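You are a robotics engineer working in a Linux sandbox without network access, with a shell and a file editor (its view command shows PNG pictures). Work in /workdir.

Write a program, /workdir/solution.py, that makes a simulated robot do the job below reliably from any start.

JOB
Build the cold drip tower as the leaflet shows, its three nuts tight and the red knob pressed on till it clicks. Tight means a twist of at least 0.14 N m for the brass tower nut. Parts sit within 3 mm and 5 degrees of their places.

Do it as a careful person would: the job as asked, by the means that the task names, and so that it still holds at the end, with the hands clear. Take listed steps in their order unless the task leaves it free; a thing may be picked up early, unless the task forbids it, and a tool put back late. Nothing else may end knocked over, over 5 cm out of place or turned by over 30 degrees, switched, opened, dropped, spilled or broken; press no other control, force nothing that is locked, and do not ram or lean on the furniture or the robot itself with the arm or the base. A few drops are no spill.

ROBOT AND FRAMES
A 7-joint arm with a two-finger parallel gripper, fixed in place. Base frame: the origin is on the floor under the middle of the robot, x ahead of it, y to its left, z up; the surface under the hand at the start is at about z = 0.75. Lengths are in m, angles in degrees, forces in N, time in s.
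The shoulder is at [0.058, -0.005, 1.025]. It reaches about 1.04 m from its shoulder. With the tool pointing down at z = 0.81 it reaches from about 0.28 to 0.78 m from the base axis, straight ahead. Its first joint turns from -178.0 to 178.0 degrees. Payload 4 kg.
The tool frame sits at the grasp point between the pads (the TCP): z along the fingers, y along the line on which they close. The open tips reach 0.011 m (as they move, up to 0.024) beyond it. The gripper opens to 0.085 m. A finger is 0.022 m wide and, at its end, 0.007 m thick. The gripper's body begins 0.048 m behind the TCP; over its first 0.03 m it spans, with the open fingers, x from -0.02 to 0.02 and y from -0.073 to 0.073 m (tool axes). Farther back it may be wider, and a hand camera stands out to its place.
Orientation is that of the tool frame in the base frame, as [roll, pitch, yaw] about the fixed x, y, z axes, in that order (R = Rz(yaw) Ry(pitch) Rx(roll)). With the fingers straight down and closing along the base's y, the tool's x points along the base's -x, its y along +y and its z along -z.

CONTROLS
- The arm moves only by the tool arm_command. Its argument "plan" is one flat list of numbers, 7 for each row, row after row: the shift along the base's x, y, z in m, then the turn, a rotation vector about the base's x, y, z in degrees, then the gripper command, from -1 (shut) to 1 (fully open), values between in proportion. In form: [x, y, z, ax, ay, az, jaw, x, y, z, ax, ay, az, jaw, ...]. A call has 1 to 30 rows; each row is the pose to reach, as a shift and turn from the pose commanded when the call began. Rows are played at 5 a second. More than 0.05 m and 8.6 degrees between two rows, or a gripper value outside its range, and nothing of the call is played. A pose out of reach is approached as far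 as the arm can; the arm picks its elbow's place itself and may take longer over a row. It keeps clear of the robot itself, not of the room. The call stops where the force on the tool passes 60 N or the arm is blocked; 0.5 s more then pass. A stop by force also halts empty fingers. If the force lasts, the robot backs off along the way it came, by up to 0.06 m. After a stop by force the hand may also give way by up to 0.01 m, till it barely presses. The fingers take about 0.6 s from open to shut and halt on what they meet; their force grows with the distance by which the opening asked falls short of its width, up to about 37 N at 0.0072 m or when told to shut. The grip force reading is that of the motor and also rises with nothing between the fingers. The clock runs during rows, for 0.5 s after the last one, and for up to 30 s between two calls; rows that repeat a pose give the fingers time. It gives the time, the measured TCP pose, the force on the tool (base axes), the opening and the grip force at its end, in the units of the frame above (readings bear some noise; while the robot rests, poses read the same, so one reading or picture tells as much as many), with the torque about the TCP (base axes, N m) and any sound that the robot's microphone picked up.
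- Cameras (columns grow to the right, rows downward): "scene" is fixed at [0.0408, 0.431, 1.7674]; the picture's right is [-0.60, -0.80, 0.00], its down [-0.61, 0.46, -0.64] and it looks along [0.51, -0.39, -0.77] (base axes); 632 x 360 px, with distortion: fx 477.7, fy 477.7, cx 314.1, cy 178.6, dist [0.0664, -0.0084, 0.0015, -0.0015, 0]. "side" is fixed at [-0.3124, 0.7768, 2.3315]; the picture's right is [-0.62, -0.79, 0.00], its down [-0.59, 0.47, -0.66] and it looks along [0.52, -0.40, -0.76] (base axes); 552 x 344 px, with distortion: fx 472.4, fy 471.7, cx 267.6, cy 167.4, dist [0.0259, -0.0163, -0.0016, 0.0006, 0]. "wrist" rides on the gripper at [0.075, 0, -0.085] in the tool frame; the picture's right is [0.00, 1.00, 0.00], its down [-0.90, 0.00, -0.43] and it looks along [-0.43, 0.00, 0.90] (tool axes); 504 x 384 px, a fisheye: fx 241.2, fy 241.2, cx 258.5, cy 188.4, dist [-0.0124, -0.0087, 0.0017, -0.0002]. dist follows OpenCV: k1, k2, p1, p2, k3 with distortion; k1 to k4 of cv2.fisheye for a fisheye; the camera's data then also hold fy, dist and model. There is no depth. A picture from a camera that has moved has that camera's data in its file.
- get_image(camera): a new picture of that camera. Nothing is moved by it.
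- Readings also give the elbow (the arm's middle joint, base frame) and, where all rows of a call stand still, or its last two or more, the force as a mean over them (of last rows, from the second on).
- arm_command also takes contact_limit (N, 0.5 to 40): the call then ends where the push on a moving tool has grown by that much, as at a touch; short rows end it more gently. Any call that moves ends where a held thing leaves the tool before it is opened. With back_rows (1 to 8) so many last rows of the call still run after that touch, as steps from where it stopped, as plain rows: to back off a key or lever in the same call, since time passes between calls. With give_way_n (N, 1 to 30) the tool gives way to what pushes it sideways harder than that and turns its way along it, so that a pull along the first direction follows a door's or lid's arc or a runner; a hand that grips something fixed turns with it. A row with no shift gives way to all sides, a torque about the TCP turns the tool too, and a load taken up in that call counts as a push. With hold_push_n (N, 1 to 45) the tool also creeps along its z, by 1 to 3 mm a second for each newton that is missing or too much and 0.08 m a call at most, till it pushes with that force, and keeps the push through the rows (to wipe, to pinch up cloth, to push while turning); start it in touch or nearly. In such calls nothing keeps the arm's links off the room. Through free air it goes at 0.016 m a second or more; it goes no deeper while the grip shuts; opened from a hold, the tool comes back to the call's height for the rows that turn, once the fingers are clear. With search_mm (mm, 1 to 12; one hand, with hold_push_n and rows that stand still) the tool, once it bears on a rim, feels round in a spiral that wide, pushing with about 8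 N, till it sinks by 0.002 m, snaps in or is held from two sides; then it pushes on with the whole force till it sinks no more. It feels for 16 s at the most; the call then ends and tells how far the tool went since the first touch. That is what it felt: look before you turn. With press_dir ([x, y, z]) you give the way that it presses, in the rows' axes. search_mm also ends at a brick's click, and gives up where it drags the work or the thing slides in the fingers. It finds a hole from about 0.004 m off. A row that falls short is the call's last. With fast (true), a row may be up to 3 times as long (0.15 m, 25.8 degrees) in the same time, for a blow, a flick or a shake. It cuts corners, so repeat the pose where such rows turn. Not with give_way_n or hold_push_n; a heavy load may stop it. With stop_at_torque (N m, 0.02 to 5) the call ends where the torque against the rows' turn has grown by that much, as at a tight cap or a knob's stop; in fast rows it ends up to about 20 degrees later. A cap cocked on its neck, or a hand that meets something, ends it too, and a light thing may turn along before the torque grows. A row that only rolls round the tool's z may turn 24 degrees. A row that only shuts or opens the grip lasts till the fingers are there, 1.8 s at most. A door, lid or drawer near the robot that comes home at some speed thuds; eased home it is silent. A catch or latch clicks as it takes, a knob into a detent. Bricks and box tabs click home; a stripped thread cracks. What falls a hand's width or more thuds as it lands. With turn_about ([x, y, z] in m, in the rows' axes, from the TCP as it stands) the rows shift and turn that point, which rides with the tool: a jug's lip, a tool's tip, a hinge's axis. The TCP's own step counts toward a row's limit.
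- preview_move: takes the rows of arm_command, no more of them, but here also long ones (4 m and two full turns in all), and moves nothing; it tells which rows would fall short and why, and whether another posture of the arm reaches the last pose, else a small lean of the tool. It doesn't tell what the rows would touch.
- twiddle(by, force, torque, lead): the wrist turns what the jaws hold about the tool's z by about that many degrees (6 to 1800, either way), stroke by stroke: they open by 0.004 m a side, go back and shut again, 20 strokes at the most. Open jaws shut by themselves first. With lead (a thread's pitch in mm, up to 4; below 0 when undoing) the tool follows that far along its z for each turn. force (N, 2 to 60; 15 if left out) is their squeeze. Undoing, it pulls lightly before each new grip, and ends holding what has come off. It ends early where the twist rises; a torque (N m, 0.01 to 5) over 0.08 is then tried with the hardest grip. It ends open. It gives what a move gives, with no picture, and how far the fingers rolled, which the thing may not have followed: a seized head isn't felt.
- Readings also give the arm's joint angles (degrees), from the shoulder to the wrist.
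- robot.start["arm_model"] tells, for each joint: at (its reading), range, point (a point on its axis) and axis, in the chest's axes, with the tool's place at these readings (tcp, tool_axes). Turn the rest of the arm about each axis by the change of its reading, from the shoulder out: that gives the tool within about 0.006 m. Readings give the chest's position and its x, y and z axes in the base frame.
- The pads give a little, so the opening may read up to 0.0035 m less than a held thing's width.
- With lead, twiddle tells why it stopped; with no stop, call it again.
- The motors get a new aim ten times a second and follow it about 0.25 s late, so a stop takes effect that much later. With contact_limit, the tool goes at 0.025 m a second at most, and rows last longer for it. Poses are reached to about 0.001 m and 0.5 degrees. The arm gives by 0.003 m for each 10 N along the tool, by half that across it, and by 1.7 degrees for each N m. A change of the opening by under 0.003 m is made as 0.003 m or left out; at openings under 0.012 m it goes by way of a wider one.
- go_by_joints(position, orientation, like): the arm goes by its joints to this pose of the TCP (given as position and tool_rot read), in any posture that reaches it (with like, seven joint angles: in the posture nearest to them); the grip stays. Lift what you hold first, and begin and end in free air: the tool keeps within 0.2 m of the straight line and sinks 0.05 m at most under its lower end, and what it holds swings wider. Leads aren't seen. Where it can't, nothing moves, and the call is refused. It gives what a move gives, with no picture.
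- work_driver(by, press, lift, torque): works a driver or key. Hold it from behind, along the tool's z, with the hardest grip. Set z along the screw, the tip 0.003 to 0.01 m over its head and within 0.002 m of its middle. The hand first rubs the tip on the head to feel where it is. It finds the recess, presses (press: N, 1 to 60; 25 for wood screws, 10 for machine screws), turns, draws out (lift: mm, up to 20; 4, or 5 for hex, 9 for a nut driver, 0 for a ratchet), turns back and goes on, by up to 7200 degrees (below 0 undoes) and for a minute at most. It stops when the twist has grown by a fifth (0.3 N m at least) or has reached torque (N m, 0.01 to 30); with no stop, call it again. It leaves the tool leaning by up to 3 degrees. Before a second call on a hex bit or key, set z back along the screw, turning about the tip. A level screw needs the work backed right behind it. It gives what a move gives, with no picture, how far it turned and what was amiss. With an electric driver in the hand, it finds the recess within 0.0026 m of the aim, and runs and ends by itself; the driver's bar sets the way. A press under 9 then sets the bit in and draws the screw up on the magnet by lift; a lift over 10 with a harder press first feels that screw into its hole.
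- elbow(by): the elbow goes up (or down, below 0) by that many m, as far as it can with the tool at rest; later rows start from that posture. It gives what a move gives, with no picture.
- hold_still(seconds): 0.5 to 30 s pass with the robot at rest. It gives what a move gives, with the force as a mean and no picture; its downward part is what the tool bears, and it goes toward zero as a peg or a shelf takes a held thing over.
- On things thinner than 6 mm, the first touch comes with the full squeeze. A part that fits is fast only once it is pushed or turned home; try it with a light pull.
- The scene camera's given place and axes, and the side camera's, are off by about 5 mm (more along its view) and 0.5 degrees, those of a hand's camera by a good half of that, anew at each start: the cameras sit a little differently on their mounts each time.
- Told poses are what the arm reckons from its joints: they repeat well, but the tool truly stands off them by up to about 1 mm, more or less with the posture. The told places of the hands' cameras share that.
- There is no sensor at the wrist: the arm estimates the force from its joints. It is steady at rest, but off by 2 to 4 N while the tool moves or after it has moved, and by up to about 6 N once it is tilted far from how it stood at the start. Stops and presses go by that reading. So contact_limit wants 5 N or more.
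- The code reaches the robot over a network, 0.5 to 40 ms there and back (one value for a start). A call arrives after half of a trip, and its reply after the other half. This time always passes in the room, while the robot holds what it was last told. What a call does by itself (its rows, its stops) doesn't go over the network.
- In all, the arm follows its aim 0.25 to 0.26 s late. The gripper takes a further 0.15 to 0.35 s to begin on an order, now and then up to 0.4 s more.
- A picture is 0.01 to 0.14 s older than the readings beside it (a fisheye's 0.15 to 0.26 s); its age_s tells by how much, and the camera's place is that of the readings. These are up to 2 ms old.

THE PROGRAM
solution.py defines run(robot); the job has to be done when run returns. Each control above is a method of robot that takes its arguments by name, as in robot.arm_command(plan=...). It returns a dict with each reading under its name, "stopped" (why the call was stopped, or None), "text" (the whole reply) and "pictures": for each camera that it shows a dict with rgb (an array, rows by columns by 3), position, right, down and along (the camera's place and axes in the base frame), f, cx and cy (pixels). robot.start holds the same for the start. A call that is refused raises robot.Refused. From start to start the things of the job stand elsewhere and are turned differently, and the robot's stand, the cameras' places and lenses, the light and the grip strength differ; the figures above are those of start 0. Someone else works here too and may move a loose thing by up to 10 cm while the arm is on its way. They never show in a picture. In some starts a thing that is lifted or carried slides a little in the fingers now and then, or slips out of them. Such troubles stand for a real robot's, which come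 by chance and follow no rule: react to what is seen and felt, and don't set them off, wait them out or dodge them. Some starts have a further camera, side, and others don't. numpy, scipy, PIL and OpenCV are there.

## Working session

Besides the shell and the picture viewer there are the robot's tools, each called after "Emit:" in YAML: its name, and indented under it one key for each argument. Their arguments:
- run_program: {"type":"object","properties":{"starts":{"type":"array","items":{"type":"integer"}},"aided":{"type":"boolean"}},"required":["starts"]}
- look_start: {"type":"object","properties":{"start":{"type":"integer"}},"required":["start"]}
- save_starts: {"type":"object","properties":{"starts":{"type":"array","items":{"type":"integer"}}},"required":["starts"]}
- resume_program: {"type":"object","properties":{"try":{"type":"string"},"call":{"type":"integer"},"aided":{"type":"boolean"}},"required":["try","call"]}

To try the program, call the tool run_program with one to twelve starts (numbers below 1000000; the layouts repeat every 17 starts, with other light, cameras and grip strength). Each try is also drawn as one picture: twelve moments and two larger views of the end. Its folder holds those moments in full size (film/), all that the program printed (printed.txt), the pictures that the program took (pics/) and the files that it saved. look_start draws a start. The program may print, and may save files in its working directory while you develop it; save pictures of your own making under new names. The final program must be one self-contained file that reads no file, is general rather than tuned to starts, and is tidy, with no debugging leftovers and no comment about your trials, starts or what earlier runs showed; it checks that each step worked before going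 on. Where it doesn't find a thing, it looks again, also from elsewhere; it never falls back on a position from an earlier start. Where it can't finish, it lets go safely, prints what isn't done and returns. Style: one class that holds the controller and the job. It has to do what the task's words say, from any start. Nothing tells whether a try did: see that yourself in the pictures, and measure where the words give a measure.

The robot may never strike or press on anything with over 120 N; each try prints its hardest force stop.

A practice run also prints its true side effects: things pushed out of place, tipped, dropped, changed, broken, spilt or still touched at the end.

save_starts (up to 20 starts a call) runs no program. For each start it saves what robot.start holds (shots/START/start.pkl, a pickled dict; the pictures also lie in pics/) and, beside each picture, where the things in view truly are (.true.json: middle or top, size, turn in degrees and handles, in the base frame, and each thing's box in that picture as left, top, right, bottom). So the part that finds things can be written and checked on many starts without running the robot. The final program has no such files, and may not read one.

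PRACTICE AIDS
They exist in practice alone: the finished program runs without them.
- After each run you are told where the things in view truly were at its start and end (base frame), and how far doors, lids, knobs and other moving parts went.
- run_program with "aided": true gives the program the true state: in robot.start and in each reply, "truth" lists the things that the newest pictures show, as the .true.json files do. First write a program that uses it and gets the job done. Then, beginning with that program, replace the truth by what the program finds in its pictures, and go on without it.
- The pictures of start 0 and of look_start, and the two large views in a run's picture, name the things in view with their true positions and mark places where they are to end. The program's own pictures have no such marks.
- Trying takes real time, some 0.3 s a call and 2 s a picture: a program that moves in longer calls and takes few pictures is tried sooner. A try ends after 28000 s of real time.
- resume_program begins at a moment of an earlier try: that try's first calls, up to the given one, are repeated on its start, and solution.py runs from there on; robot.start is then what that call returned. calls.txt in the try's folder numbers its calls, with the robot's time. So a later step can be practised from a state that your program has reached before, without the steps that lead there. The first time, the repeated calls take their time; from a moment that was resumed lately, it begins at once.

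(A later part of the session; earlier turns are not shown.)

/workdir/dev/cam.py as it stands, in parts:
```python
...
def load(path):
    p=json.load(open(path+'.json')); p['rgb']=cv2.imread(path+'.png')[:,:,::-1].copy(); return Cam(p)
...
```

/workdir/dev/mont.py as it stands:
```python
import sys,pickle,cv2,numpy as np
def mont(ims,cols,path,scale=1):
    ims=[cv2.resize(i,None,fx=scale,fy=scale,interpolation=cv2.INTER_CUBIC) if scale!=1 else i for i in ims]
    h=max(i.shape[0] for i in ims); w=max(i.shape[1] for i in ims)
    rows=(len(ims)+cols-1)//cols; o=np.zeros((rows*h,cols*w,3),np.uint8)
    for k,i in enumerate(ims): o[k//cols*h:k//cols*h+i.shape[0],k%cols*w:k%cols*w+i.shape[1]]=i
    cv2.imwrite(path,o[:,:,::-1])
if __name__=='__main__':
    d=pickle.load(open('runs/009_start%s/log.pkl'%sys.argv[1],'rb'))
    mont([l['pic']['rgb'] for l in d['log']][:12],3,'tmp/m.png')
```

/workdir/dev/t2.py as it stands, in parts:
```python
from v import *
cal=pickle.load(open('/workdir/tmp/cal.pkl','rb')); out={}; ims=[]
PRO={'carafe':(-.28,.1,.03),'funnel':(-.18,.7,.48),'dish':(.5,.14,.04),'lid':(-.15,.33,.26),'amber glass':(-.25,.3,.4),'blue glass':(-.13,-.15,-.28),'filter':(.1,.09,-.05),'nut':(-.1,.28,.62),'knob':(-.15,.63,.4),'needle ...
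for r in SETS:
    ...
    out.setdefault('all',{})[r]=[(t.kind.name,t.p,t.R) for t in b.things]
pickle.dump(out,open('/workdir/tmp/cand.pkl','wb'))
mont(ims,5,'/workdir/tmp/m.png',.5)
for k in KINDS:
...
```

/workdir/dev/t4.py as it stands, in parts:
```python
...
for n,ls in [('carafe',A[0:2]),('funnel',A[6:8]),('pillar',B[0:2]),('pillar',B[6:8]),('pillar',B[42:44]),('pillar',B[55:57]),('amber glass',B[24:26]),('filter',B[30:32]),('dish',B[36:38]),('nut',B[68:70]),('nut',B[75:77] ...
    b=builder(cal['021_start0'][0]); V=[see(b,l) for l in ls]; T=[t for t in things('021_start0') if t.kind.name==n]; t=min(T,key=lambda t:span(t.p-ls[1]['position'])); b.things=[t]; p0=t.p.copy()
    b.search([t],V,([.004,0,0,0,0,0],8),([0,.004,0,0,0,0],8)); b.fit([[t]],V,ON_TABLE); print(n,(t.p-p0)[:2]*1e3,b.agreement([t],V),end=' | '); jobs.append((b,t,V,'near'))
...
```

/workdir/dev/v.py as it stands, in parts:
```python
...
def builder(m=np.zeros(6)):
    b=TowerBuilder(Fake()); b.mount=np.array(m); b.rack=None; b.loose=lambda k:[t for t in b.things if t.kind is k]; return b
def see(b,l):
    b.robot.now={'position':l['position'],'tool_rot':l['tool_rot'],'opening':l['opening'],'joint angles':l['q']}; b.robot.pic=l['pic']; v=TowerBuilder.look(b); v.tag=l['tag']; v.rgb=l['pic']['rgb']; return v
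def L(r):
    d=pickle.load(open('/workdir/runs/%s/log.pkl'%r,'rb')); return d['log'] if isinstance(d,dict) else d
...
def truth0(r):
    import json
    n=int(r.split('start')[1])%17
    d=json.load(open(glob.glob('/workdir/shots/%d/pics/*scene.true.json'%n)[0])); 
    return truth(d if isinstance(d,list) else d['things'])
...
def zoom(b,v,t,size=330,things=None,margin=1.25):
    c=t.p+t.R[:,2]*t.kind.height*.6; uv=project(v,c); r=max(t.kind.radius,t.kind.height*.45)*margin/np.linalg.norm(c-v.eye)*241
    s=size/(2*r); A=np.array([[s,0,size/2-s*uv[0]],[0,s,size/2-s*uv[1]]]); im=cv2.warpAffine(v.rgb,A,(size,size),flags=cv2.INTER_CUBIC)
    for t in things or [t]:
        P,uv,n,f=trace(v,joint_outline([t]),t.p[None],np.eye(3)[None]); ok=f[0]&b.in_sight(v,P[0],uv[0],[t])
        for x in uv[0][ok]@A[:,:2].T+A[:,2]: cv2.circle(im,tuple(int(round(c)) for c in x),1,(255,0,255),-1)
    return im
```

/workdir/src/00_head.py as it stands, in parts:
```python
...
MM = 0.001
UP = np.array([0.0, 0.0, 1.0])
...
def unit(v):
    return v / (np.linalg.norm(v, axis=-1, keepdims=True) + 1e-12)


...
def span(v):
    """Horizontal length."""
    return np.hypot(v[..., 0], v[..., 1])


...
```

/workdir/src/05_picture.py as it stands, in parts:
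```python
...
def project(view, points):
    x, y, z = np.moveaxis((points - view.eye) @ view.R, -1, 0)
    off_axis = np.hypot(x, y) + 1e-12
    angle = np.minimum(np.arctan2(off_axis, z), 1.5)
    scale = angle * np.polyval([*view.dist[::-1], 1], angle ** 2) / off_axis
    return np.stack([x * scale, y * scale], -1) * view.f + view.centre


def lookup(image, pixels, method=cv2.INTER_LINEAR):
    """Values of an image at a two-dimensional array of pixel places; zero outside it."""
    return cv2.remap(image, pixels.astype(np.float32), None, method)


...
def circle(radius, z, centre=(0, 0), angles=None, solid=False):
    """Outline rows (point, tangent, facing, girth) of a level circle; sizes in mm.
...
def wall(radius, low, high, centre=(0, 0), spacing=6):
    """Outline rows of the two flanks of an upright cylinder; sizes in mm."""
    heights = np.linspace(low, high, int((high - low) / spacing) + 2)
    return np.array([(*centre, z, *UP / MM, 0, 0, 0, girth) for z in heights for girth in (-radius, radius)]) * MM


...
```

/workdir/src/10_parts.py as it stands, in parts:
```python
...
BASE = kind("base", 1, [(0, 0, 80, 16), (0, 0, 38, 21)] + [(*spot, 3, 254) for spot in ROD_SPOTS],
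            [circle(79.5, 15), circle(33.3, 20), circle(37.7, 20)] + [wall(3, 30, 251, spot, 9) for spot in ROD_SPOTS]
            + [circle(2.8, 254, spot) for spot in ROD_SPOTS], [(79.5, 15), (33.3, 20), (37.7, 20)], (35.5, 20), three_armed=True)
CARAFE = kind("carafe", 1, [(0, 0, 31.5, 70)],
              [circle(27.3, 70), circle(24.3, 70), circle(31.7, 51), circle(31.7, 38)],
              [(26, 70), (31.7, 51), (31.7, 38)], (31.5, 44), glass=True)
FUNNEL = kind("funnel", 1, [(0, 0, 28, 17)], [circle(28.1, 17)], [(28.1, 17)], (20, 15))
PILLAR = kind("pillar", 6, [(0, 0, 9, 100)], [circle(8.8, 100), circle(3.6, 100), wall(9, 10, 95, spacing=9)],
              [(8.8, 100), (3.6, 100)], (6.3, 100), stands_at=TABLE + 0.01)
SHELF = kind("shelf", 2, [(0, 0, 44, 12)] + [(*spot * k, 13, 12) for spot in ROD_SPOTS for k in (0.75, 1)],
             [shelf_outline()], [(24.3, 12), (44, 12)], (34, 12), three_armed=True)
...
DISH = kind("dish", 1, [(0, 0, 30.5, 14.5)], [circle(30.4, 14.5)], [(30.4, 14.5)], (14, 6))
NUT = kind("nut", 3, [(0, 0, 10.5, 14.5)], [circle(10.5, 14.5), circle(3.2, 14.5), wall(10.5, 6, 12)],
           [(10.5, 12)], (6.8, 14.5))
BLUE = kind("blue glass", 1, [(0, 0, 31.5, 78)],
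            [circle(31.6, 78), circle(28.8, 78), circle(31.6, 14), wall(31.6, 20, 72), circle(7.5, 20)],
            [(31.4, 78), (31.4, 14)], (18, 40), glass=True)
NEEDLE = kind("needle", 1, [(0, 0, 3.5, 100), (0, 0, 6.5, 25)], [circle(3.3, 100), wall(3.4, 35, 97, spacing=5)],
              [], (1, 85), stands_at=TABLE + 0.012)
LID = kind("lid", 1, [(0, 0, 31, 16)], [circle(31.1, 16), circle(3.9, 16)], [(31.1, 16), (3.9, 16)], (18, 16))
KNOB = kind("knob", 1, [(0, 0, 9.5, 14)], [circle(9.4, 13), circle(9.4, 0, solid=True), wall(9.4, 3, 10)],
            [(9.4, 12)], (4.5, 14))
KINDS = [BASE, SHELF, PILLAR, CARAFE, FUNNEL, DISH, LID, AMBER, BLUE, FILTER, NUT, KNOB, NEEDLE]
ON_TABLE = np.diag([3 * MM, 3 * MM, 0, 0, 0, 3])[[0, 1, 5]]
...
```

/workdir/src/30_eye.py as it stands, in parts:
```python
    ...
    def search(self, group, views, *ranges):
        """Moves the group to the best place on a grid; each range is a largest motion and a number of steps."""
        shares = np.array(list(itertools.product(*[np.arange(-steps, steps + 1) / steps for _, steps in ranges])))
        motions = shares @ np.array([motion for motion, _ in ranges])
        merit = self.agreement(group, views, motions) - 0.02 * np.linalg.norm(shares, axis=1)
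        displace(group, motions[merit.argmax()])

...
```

```bash
cd /workdir; python3 - <<'E'
s=open('/workdir/src/10_parts.py').read()
s=s.replace("[circle(79.5, 15), circle(33.3, 20), circle(37.7, 20)] + [wall(3, 30, 251, spot, 9)","[circle(79.4, 15), circle(33.1, 20.7), circle(38.1, 20.7)] + [wall(2.75, 30, 251, spot, 9)").replace("circle(2.8, 254, spot)","circle(2.35, 254, spot)")
s=s.replace("circle(3.6, 100), wall(9, 10","circle(3.4, 100), wall(8.7, 10").replace("circle(31.7, 51), circle(31.7, 38)","circle(31.9, 51), circle(31.9, 38)").replace("circle(27.3, 70), circle(24.3, 70)","circle(27.1, 70), circle(24.2, 70)")
s=s.replace("circle(31.6, 78), circle(28.8, 78)","circle(31.9, 78), circle(29, 78)").replace("circle(7.5, 20)","circle(7.9, 19.6)").replace("circle(9.4, 13), circle(9.4, 0, solid=True), wall(9.4, 3, 10)","circle(9.3, 14), circle(9.6, 0.5, solid=True), wall(9.6, 3, 10)").replace("circle(10.5, 14.5), circle(3.2, 14.5)","circle(10.5, 14.8), circle(3.2, 14.8)")
open('/workdir/src/10_parts.py','w').write(s)
s=open('/workdir/dev/t2.py').read().replace("'needle':(-.1,.2,.5)","'needle':(-.55,.1,.36)")
open('/workdir/dev/t2.py','w').write(s)
E
cd dev; cat > t5.py <<'E'
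from v import *
cal=pickle.load(open('/workdir/tmp/cal.pkl','rb')); al=pickle.load(open('/workdir/tmp/cand.pkl','rb'))['all']; K={k.name:k for k in KINDS}
ims=[]
for r in ('021_start0','021_start17'):
  for tags in (('inner','outer'),('inner','outer','tower'),('inner','outer','shelf'),('shelf',),('needle',),None):
    b=builder(cal[r][0]); b.things=[Record(kind=K[n],p=p.copy(),R=R.copy()) for n,p,R in al[r] if n!='needle']+[t for t in truth0(r) if t.kind is NEEDLE]; V=[see(b,l) for l in L(r) if tags is None or l['tag'] in tags]
    b.fit([[t] for t in b.things],V,ON_TABLE,(3,2,1.5,1.25),True); print(r,tags,b.mount*[1e3,1e3,1e3,1,1,1])
  W=[v for v in V if v.tag=='shelf']; t=min(b.loose(SHELF),key=lambda t:span(t.p))
  for v in V:
    if v.tag in('shelf','needle'):
        u=t if v.tag=='shelf' else b.loose(PILLAR)[0]; G=[u] if u is t else b.loose(PILLAR); p0=[(x.p,x.R) for x in G]; b.fit([G],[v],ON_TABLE); print(v.tag,(u.p-p0[0][0])[:2]*1e3,end=' ')
        for x,(p,R) in zip(G,p0): x.p,x.R=p,R
  print()
  b.fit([[t]],W[1:2],ON_TABLE); ims.append(zoom(b,W[1],t,600,margin=1.1))
  W=[v for v in V if v.tag=='needle']; t=b.loose(NEEDLE)[0]; ims.append(zoom(b,W[3],t,600,margin=1.3))
mont(ims[:3],3,'/workdir/tmp/m.png')
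E
python3 t5.py; python3 t2.py | tail -1; python3 -c "
import pickle,numpy as np
np.set_printoptions(precision=2,suppress=True)
for x in pickle.load(open('/workdir/tmp/cand.pkl','rb'))['needle']:
    if x[1]==0 or x[5]=='needle': print(x[0],x[1],round(x[3],2),x[4],x[5])
"
```

```text
021_start0 ('inner', 'outer') [ 1.86  1.58 -9.73 -0.19 -0.06 -0.05]
021_start0 ('inner', 'outer', 'tower') [ 1.95  1.88 -9.52 -0.19 -0.05 -0.02]
021_start0 ('inner', 'outer', 'shelf') [ 1.43  2.06 -9.43 -0.17 -0.03 -0.05]
021_start0 ('shelf',) [ 1.48  2.33 -9.48 -0.08 -0.07 -0.02]
021_start0 ('needle',) [ 1.5   2.1  -9.46 -0.15 -0.04  0.02]
021_start0 None [ 1.49  2.01 -9.46 -0.18 -0.02 -0.02]
shelf [-0.13  0.13] shelf [-0.17 -0.05] shelf [-0.03 -0.05] shelf [-0.2 -0.2] shelf [ 0.08 -0.31] shelf [-0.05  0.18] needle [-0.04  0.2 ] needle [ 0.29 -0.07] needle [-0.12 -0.15] needle [-0.09 -0.  ] needle [-0.01 -0.02] needle [-0.06  0.19] 
021_start17 ('inner', 'outer') [ 0.47  0.45 -0.23 -0.34 -0.22  0.01]
021_start17 ('inner', 'outer', 'tower') [ 0.51  0.88  0.16 -0.35 -0.22  0.03]
021_start17 ('inner', 'outer', 'shelf') [ 0.03  0.66  0.07 -0.34 -0.16  0.04]
021_start17 ('shelf',) [ 0.15  0.88  0.1  -0.25 -0.24 -0.  ]
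021_start17 ('needle',) [ 0.06  0.77  0.17 -0.32 -0.2  -0.11]
021_start17 None [ 0.03  0.63  0.21 -0.36 -0.18  0.05]
shelf [ 0.24 -0.03] shelf [0.06 0.08] shelf [ 0.05 -0.25] shelf [ 0.01 -0.34] shelf [ 0.12 -0.3 ] shelf [ 0.27 -0.2 ] needle [0.23 0.05] needle [0.04 0.2 ] needle [ 0.28 -0.23] needle [-0.18  0.07] needle [ 0.17 -0.07] needle [0.1  0.03] 
needle 17 19 merit 0.16 0.47 false 0.37 tint [-0.67 -0.05  0.04] [-0.55  0.05  0.39] [-0.42  0.13  0.48]
009_start0 0 0.44 [-0.54  0.03  0.33] needle
009_start1 0 0.49 [-0.63  0.03  0.33] needle
009_start2 0 0.47 [-0.6   0.09  0.39] needle
009_start3 0 0.53 [-0.67 -0.05  0.24] needle
009_start4 0 0.43 [-0.67 -0.02  0.33] needle
009_start5 0 0.5 [-0.57  0.04  0.4 ] needle
009_start6 0 0.42 [-0.5   0.07  0.4 ] needle
009_start7 0 0.55 [-0.49  0.1   0.41] needle
009_start8 0 0.42 [-0.61  0.02  0.32] needle
021_start0 0 0.43 [-0.42 -0.    0.04] -
021_start17 0 0.38 [-0.46  0.02  0.1 ] -
021_start9 0 0.48 [-0.55  0.11  0.44] needle
021_start10 0 0.42 [-0.55  0.12  0.43] needle
021_start11 0 0.54 [-0.56  0.05  0.28] needle
021_start12 0 0.5 [-0.43  0.13  0.39] needle
021_start13 0 0.48 [-0.55  0.11  0.48] needle
021_start14 0 0.47 [-0.61  0.03  0.34] needle
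021_start15 0 0.47 [-0.55  0.07  0.39] needle
021_start16 0 0.51 [-0.63  0.08  0.42] needle
```

View /workdir/tmp/m.png

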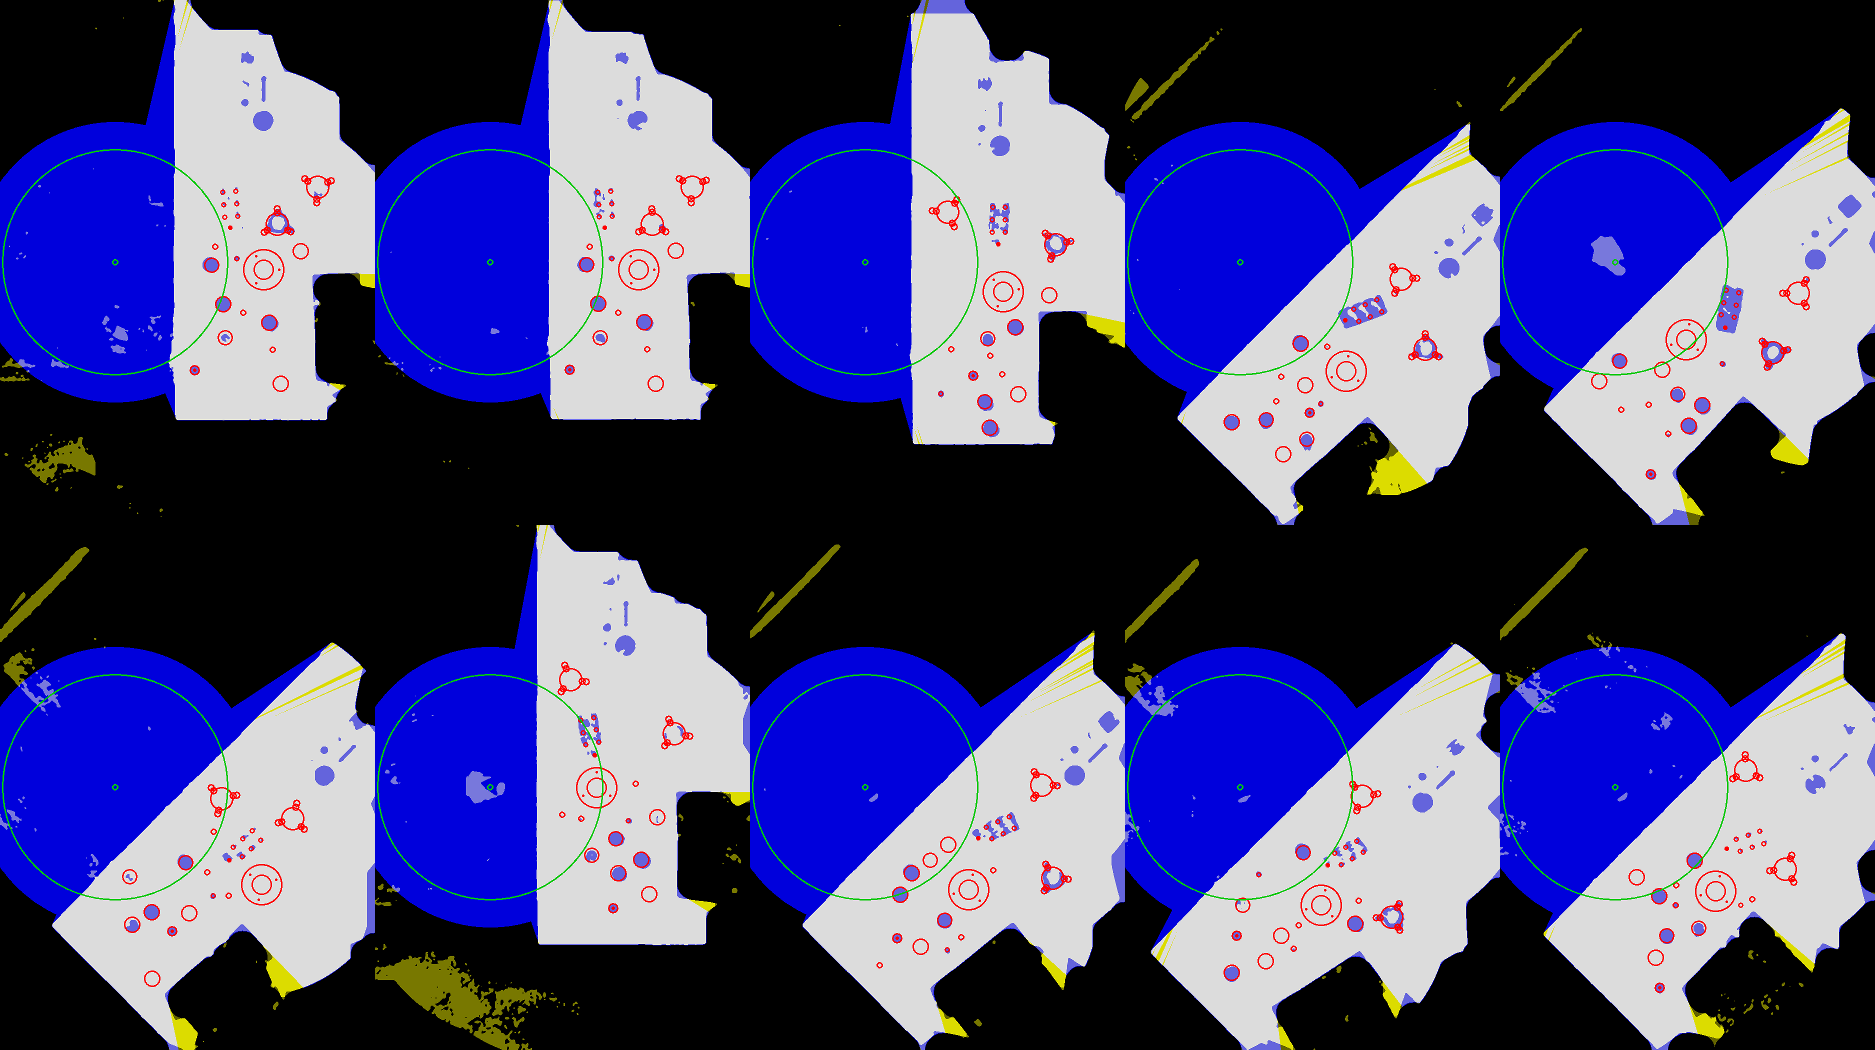

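```bash
cd /workdir/dev; python3 t5.py >/dev/null
```

```text
(no output)
```

View /workdir/tmp/m.png

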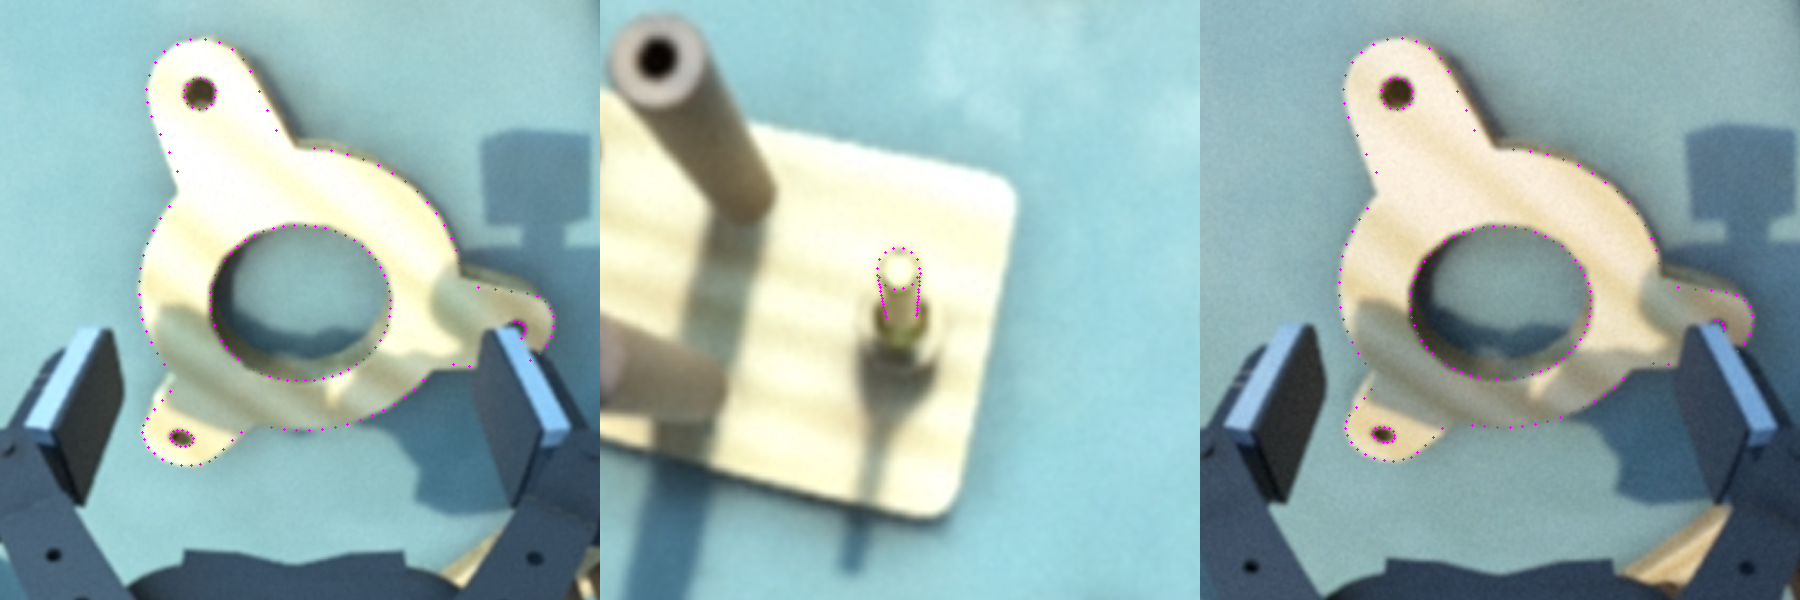

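```bash
cd /workdir/dev; cat > t6.py <<'E'
from v import *
cal=pickle.load(open('/workdir/tmp/cal.pkl','rb')); ims=[]; V=[]
for r,m in (('021_start0',[1.49,2.01,-9.46,-.18,-.02,-.02]),('021_start17',[.03,.63,.21,-.36,-.18,.05])):
    b=builder(np.array(m)*[1e-3,1e-3,1e-3,1,1,1]); t=[t for t in truth0(r) if t.kind is NEEDLE][0]; b.things=[t]; W=[see(b,l) for l in L(r) if l['tag']=='needle']; b.fit([[t]],W,ON_TABLE); print(t.p*1e3)
    for v in W:
      if r=='021_start17':
        # side-on rectified strip: plane through the axis facing the camera
        s=unit(np.cross(UP,v.eye-t.p)); g=t.p+np.arange(-16,16,.1)[None,:,None]*MM*s+np.arange(45,-15,-.1)[:,None,None]*MM*UP
        im=lookup(v.rgb,project(v,g),cv2.INTER_CUBIC); im[50::100,:12]=(255,0,0); ims.append(im)
b=builder(np.array([1.49,2.01,-9.46,-.18,-.02,-.02])*[1e-3,1e-3,1e-3,1,1,1]); C=L('020_start0'); v=see(b,C[11]); t=Record(kind=NEEDLE,p=np.array([.527,.136,.812]),R=np.eye(3)); b.things=[t]; b.search([t],[v],([.004,0,0,0,0,0],8),([0,.004,0,0,0,0],8)); print(t.p)
s=unit(np.cross(UP,v.eye-t.p)); g=t.p+np.arange(-16,16,.1)[None,:,None]*MM*s+np.arange(45,-15,-.1)[:,None,None]*MM*UP
im=lookup(v.rgb,project(v,g),cv2.INTER_CUBIC); im[50::100,:12]=(255,0,0); ims.append(im)
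mont(ims,7,'/workdir/tmp/m.png',.7)
E
python3 t6.py
```

```text
[527.72 135.28 762.  ]
[527.28 135.83 762.  ]
[0.53 0.14 0.81]
```

View /workdir/tmp/m.png

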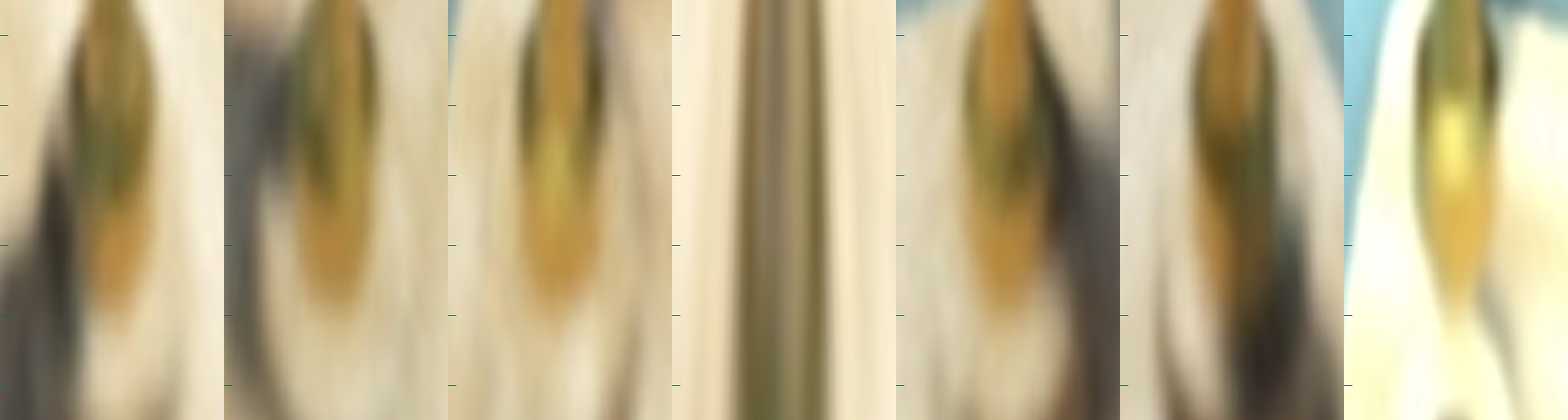

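```bash
cd /workdir; sed -n '/^def run/,$p' runs/010_start0/solution.py | cut -c1-220; cat runs/010_start0/printed.txt | cut -c1-170 | head -30; grep -n -i "TW\|nut touch" -A1 runs/019_start0/printed.txt | tail -14 | cut -c1-330; tail -22 runs/020_start0/printed.txt | cut -c1-150 | head -12; python3 -c "
import pickle; print(pickle.load(open('shots/0/start.pkl','rb'))['arm_model']['range'])"; grep -i -l click runs/*/*.txt
```

```text
def run(robot):
    e = Exp(robot); e.things = e.truth_things(robot.start['truth'])
    for k, p in [('knob',(.5469,.0141)),('nut',(.5725,-.2021)),('nut',(.6892,-.349)),('nut',(.4628,.0578)),('lid',(.677,-.2408))]: e.things.append(Record(kind=k,p=np.array([*p,.75]),yaw=0))
    get = lambda k: [t for t in e.things if t.kind == k]
    base = get('base')[0]; C = base.p
    rods = sorted(C + 0.062 * level(base.yaw + np.array([0,120,240])), key=lambda r: -span(r))
    t = get('carafe')[0]; e.grab(t, .062, 6, .05, .015, rise=0.04); P, R = e.bring(at_height(C, .764), .25); e.sink(P); e.let_go(.25)
    t = get('funnel')[0]; e.grab(t, .056, 0, .0165, .006); P, R = e.bring(at_height(C, .826), .19); e.sink(P); e.let_go(.19)
    ps = sorted(get('pillar'), key=lambda t: span(t.p))
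    for r, t, off in zip(rods, ps, (0, .001, .002)):
        e.grab(t, .018, 58, .088, .016, rise=0.05, spare=.014); P, R = e.bring(at_height(r, .764) + off * R[:,0], .25)
        e.move(P + UP * 0.232, step=0.002, contact_limit=6); e.say('enter')
        if e.now['stopped']:
            e.play([np.zeros(6)] * 5, hold_push_n=8, search_mm=4, press_dir=[0,0,-1]); print(e.now['text'])
        e.sink(P + (e.p - P) * [1,1,0]); e.let_go(.25 if e.foot()[2] < .8 else .03)
carafe pick heading 0.0 gap 10.0 [ 4. 71.  1. 20. -1. 83. -3.]
   grip t19 [803.7  46.6 803.9] F [-1.1, 0.3, -0.5] w63.1 g 36.7  
   lift t20 [804.2  45.6 843.3] F [-0.7, 0.8, -1.8] w63.1 g 36.8  
    carafe held [0.804, 0.046, 0.824] [0.789, 0.859] tilt 0 yaw 157.0
carafe place heading 315.0 gap -4.2 [  1.  38.   3.  49.   2.  89. -43.]
    carafe over [0.654, -0.029, 1.049] [1.014, 1.084] tilt 0 yaw 113.0
   near t37 [654.7 -28.5 926.6] F [0.9, 0.3, -0.6] w63.1 g 36.3 stopped in row 6: the force on the tool changed by as much as was asked; the commanded pose now lies on th
   touch t37 [654.7 -28.5 926.6] F [0.9, 0.3, -0.6] w63.1 g 36.3 stopped in row 6: the force on the tool changed by as much as was asked; the commanded pose now lies on t
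   rest t38 [654.6 -28.4 926.5] F [1.0, 0.9, -1.3] w63.1 g 36.3  
    foot [654.9 -28.2 872.7]
    carafe down [0.655, -0.028, 0.908] [0.873, 0.943] tilt 1 yaw 113.0
   off t42 [ 654.5  -29.9 1175.4] F [0.8, -0.1, -1.2] w73.3 g 0.1  
    carafe done [0.655, -0.03, 0.801] [0.766, 0.836] tilt 0 yaw 108.0
funnel pick heading 0.0 gap 10.3 [ -2.  27.  -0. 115.   0.  38.   1.]
   grip t58 [446.   -9.2 780.7] F [1.7, -0.8, -0.2] w55.9 g 37.2  
   lift t59 [445.8  -9.8 840.8] F [0.4, 1.8, -2.8] w55.9 g 36.5  
    funnel held [0.446, -0.009, 0.819] [0.81, 0.827] tilt 0 yaw 152.0
funnel place heading 357.0 gap -33.5 [-3. 42.  1. 44. -1. 94.  0.]
    funnel over [0.656, -0.029, 1.024] [1.016, 1.033] tilt 0 yaw 149.0
   near t75 [656.9 -28.9 899. ] F [-0.5, -1.1, -0.7] w55.9 g 36.9 stopped in row 6: the force on the tool changed by as much as was asked; the commanded pose now lies on 
   touch t75 [656.9 -28.9 899. ] F [-0.5, -1.1, -0.7] w55.9 g 36.9 stopped in row 6: the force on the tool changed by as much as was asked; the commanded pose now lies on
   rest t76 [655.1 -28.8 899.8] F [0.3, 0.2, 0.3] w55.9 g 36.6  
    foot [655.  -28.8 869. ]
    funnel down [0.656, -0.028, 0.877] [0.869, 0.886] tilt 0 yaw 149.0
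   off t79 [ 654.8  -28.6 1088.4] F [-1.4, -0.9, -2.0] w65.7 g 0.0  
    funnel done [0.655, -0.03, 0.837] [0.829, 0.846] tilt 0 yaw 149.0
Traceback (most recent call last):
148-[ 0.6243 -0.0813  1.0108]
149:   twiddle t512 [ 626.6  -80.6 1033.9] F [0.2, -1.3, 0.2] w0.0 g 30.1 the grip shut on nothing 
150:TW ['strokes: 2', 'stopped: the grip shut on nothing'] [0.18, 0.2, 0.12]
151-nut lean 0 gaps 3.5 -1000.0 [-29.  74.   0.  17.  -0.  88.  -1.] [ -3.  62.   0.   5.  -0. 114.   3.]
--
153:   nut touch t541 [ 717.1  -29.5 1023.9] F [-2.0, 0.4, -2.4] w22.0 g 37.0  
154-[ 0.717  -0.0294  0.9955]
155:   twiddle t603 [ 717.4  -29.7 1021.5] F [-1.2, 0.0, -1.4] w33.4 g 0.1  
156:TW ['fingers rolled: 880.0', 'strokes: 6'] [0.08, -0.09, 0.13]
157:   twiddle t673 [ 716.8  -29.3 1019.7] F [0.2, 0.7, -1.6] w32.3 g 0.0  
158:TW ['fingers rolled: 900.0', 'strokes: 6'] [-0.11, 0.04, 0.13]
159:   twiddle t721 [ 716.6  -29.2 1018.7] F [0.1, 0.4, -1.1] w31.5 g 0.1 the twist at the wrist rose to the torque ask 
160:TW ['strokes: 5', 'stopped: the twist at the wrist rose to the torque asked for'] [-0.03, 0.11, 0.24]
161-blue lean 25 gaps 49.6 14.8 [-37.  65.   0.  37.  -1.  53.   3.] [-4. 21.  0. 78. -2. 56.  5.]
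   grip t147 [546.5  13.9 778.3] F [2.2, -1.2, -0.6] w19.4 g 36.8  
   near t157 [ 582.4 -380.5  893.5] F [0.7, 0.6, 1.3] w19.4 g 37.3  
   touch t160 [ 582.9 -379.9  872.9] F [-1.2, 0.6, 2.2] w19.4 g 36.4  
   rest t161 [ 582.7 -379.7  872.9] F [-1.0, 0.2, 1.9] w19.4 g 36.6  
    foot [ 582.8 -379.8  844.4]
   press t162 [ 582.8 -379.8  872.9] F [-1.2, 0.4, 4.6] w19.4 g 37.2  
["joints allow a turn about the tool's z of"] [ 0.5829 -0.38    0.8444]
   press t163 [ 583.  -380.   872.9] F [-1.7, 0.3, 7.2] w19.4 g 36.8  
["joints allow a turn about the tool's z of"] [ 0.5832 -0.3802  0.8444]
   press t163 [ 583.4 -380.3  872.8] F [-2.4, 0.8, 9.7] w19.4 g 36.8  
["joints allow a turn about the tool's z of"] [ 0.5836 -0.3805  0.8443]
   press t164 [ 583.5 -380.6  872.7] F [-2.2, 0.6, 12.1] w19.4 g 36.8  
[[-175.0, 175.0], [-126.0, 126.0], [-175.0, 175.0], [2.0, 145.0], [-175.0, 175.0], [-117.0, 117.0], [-175.0, 175.0]]
```

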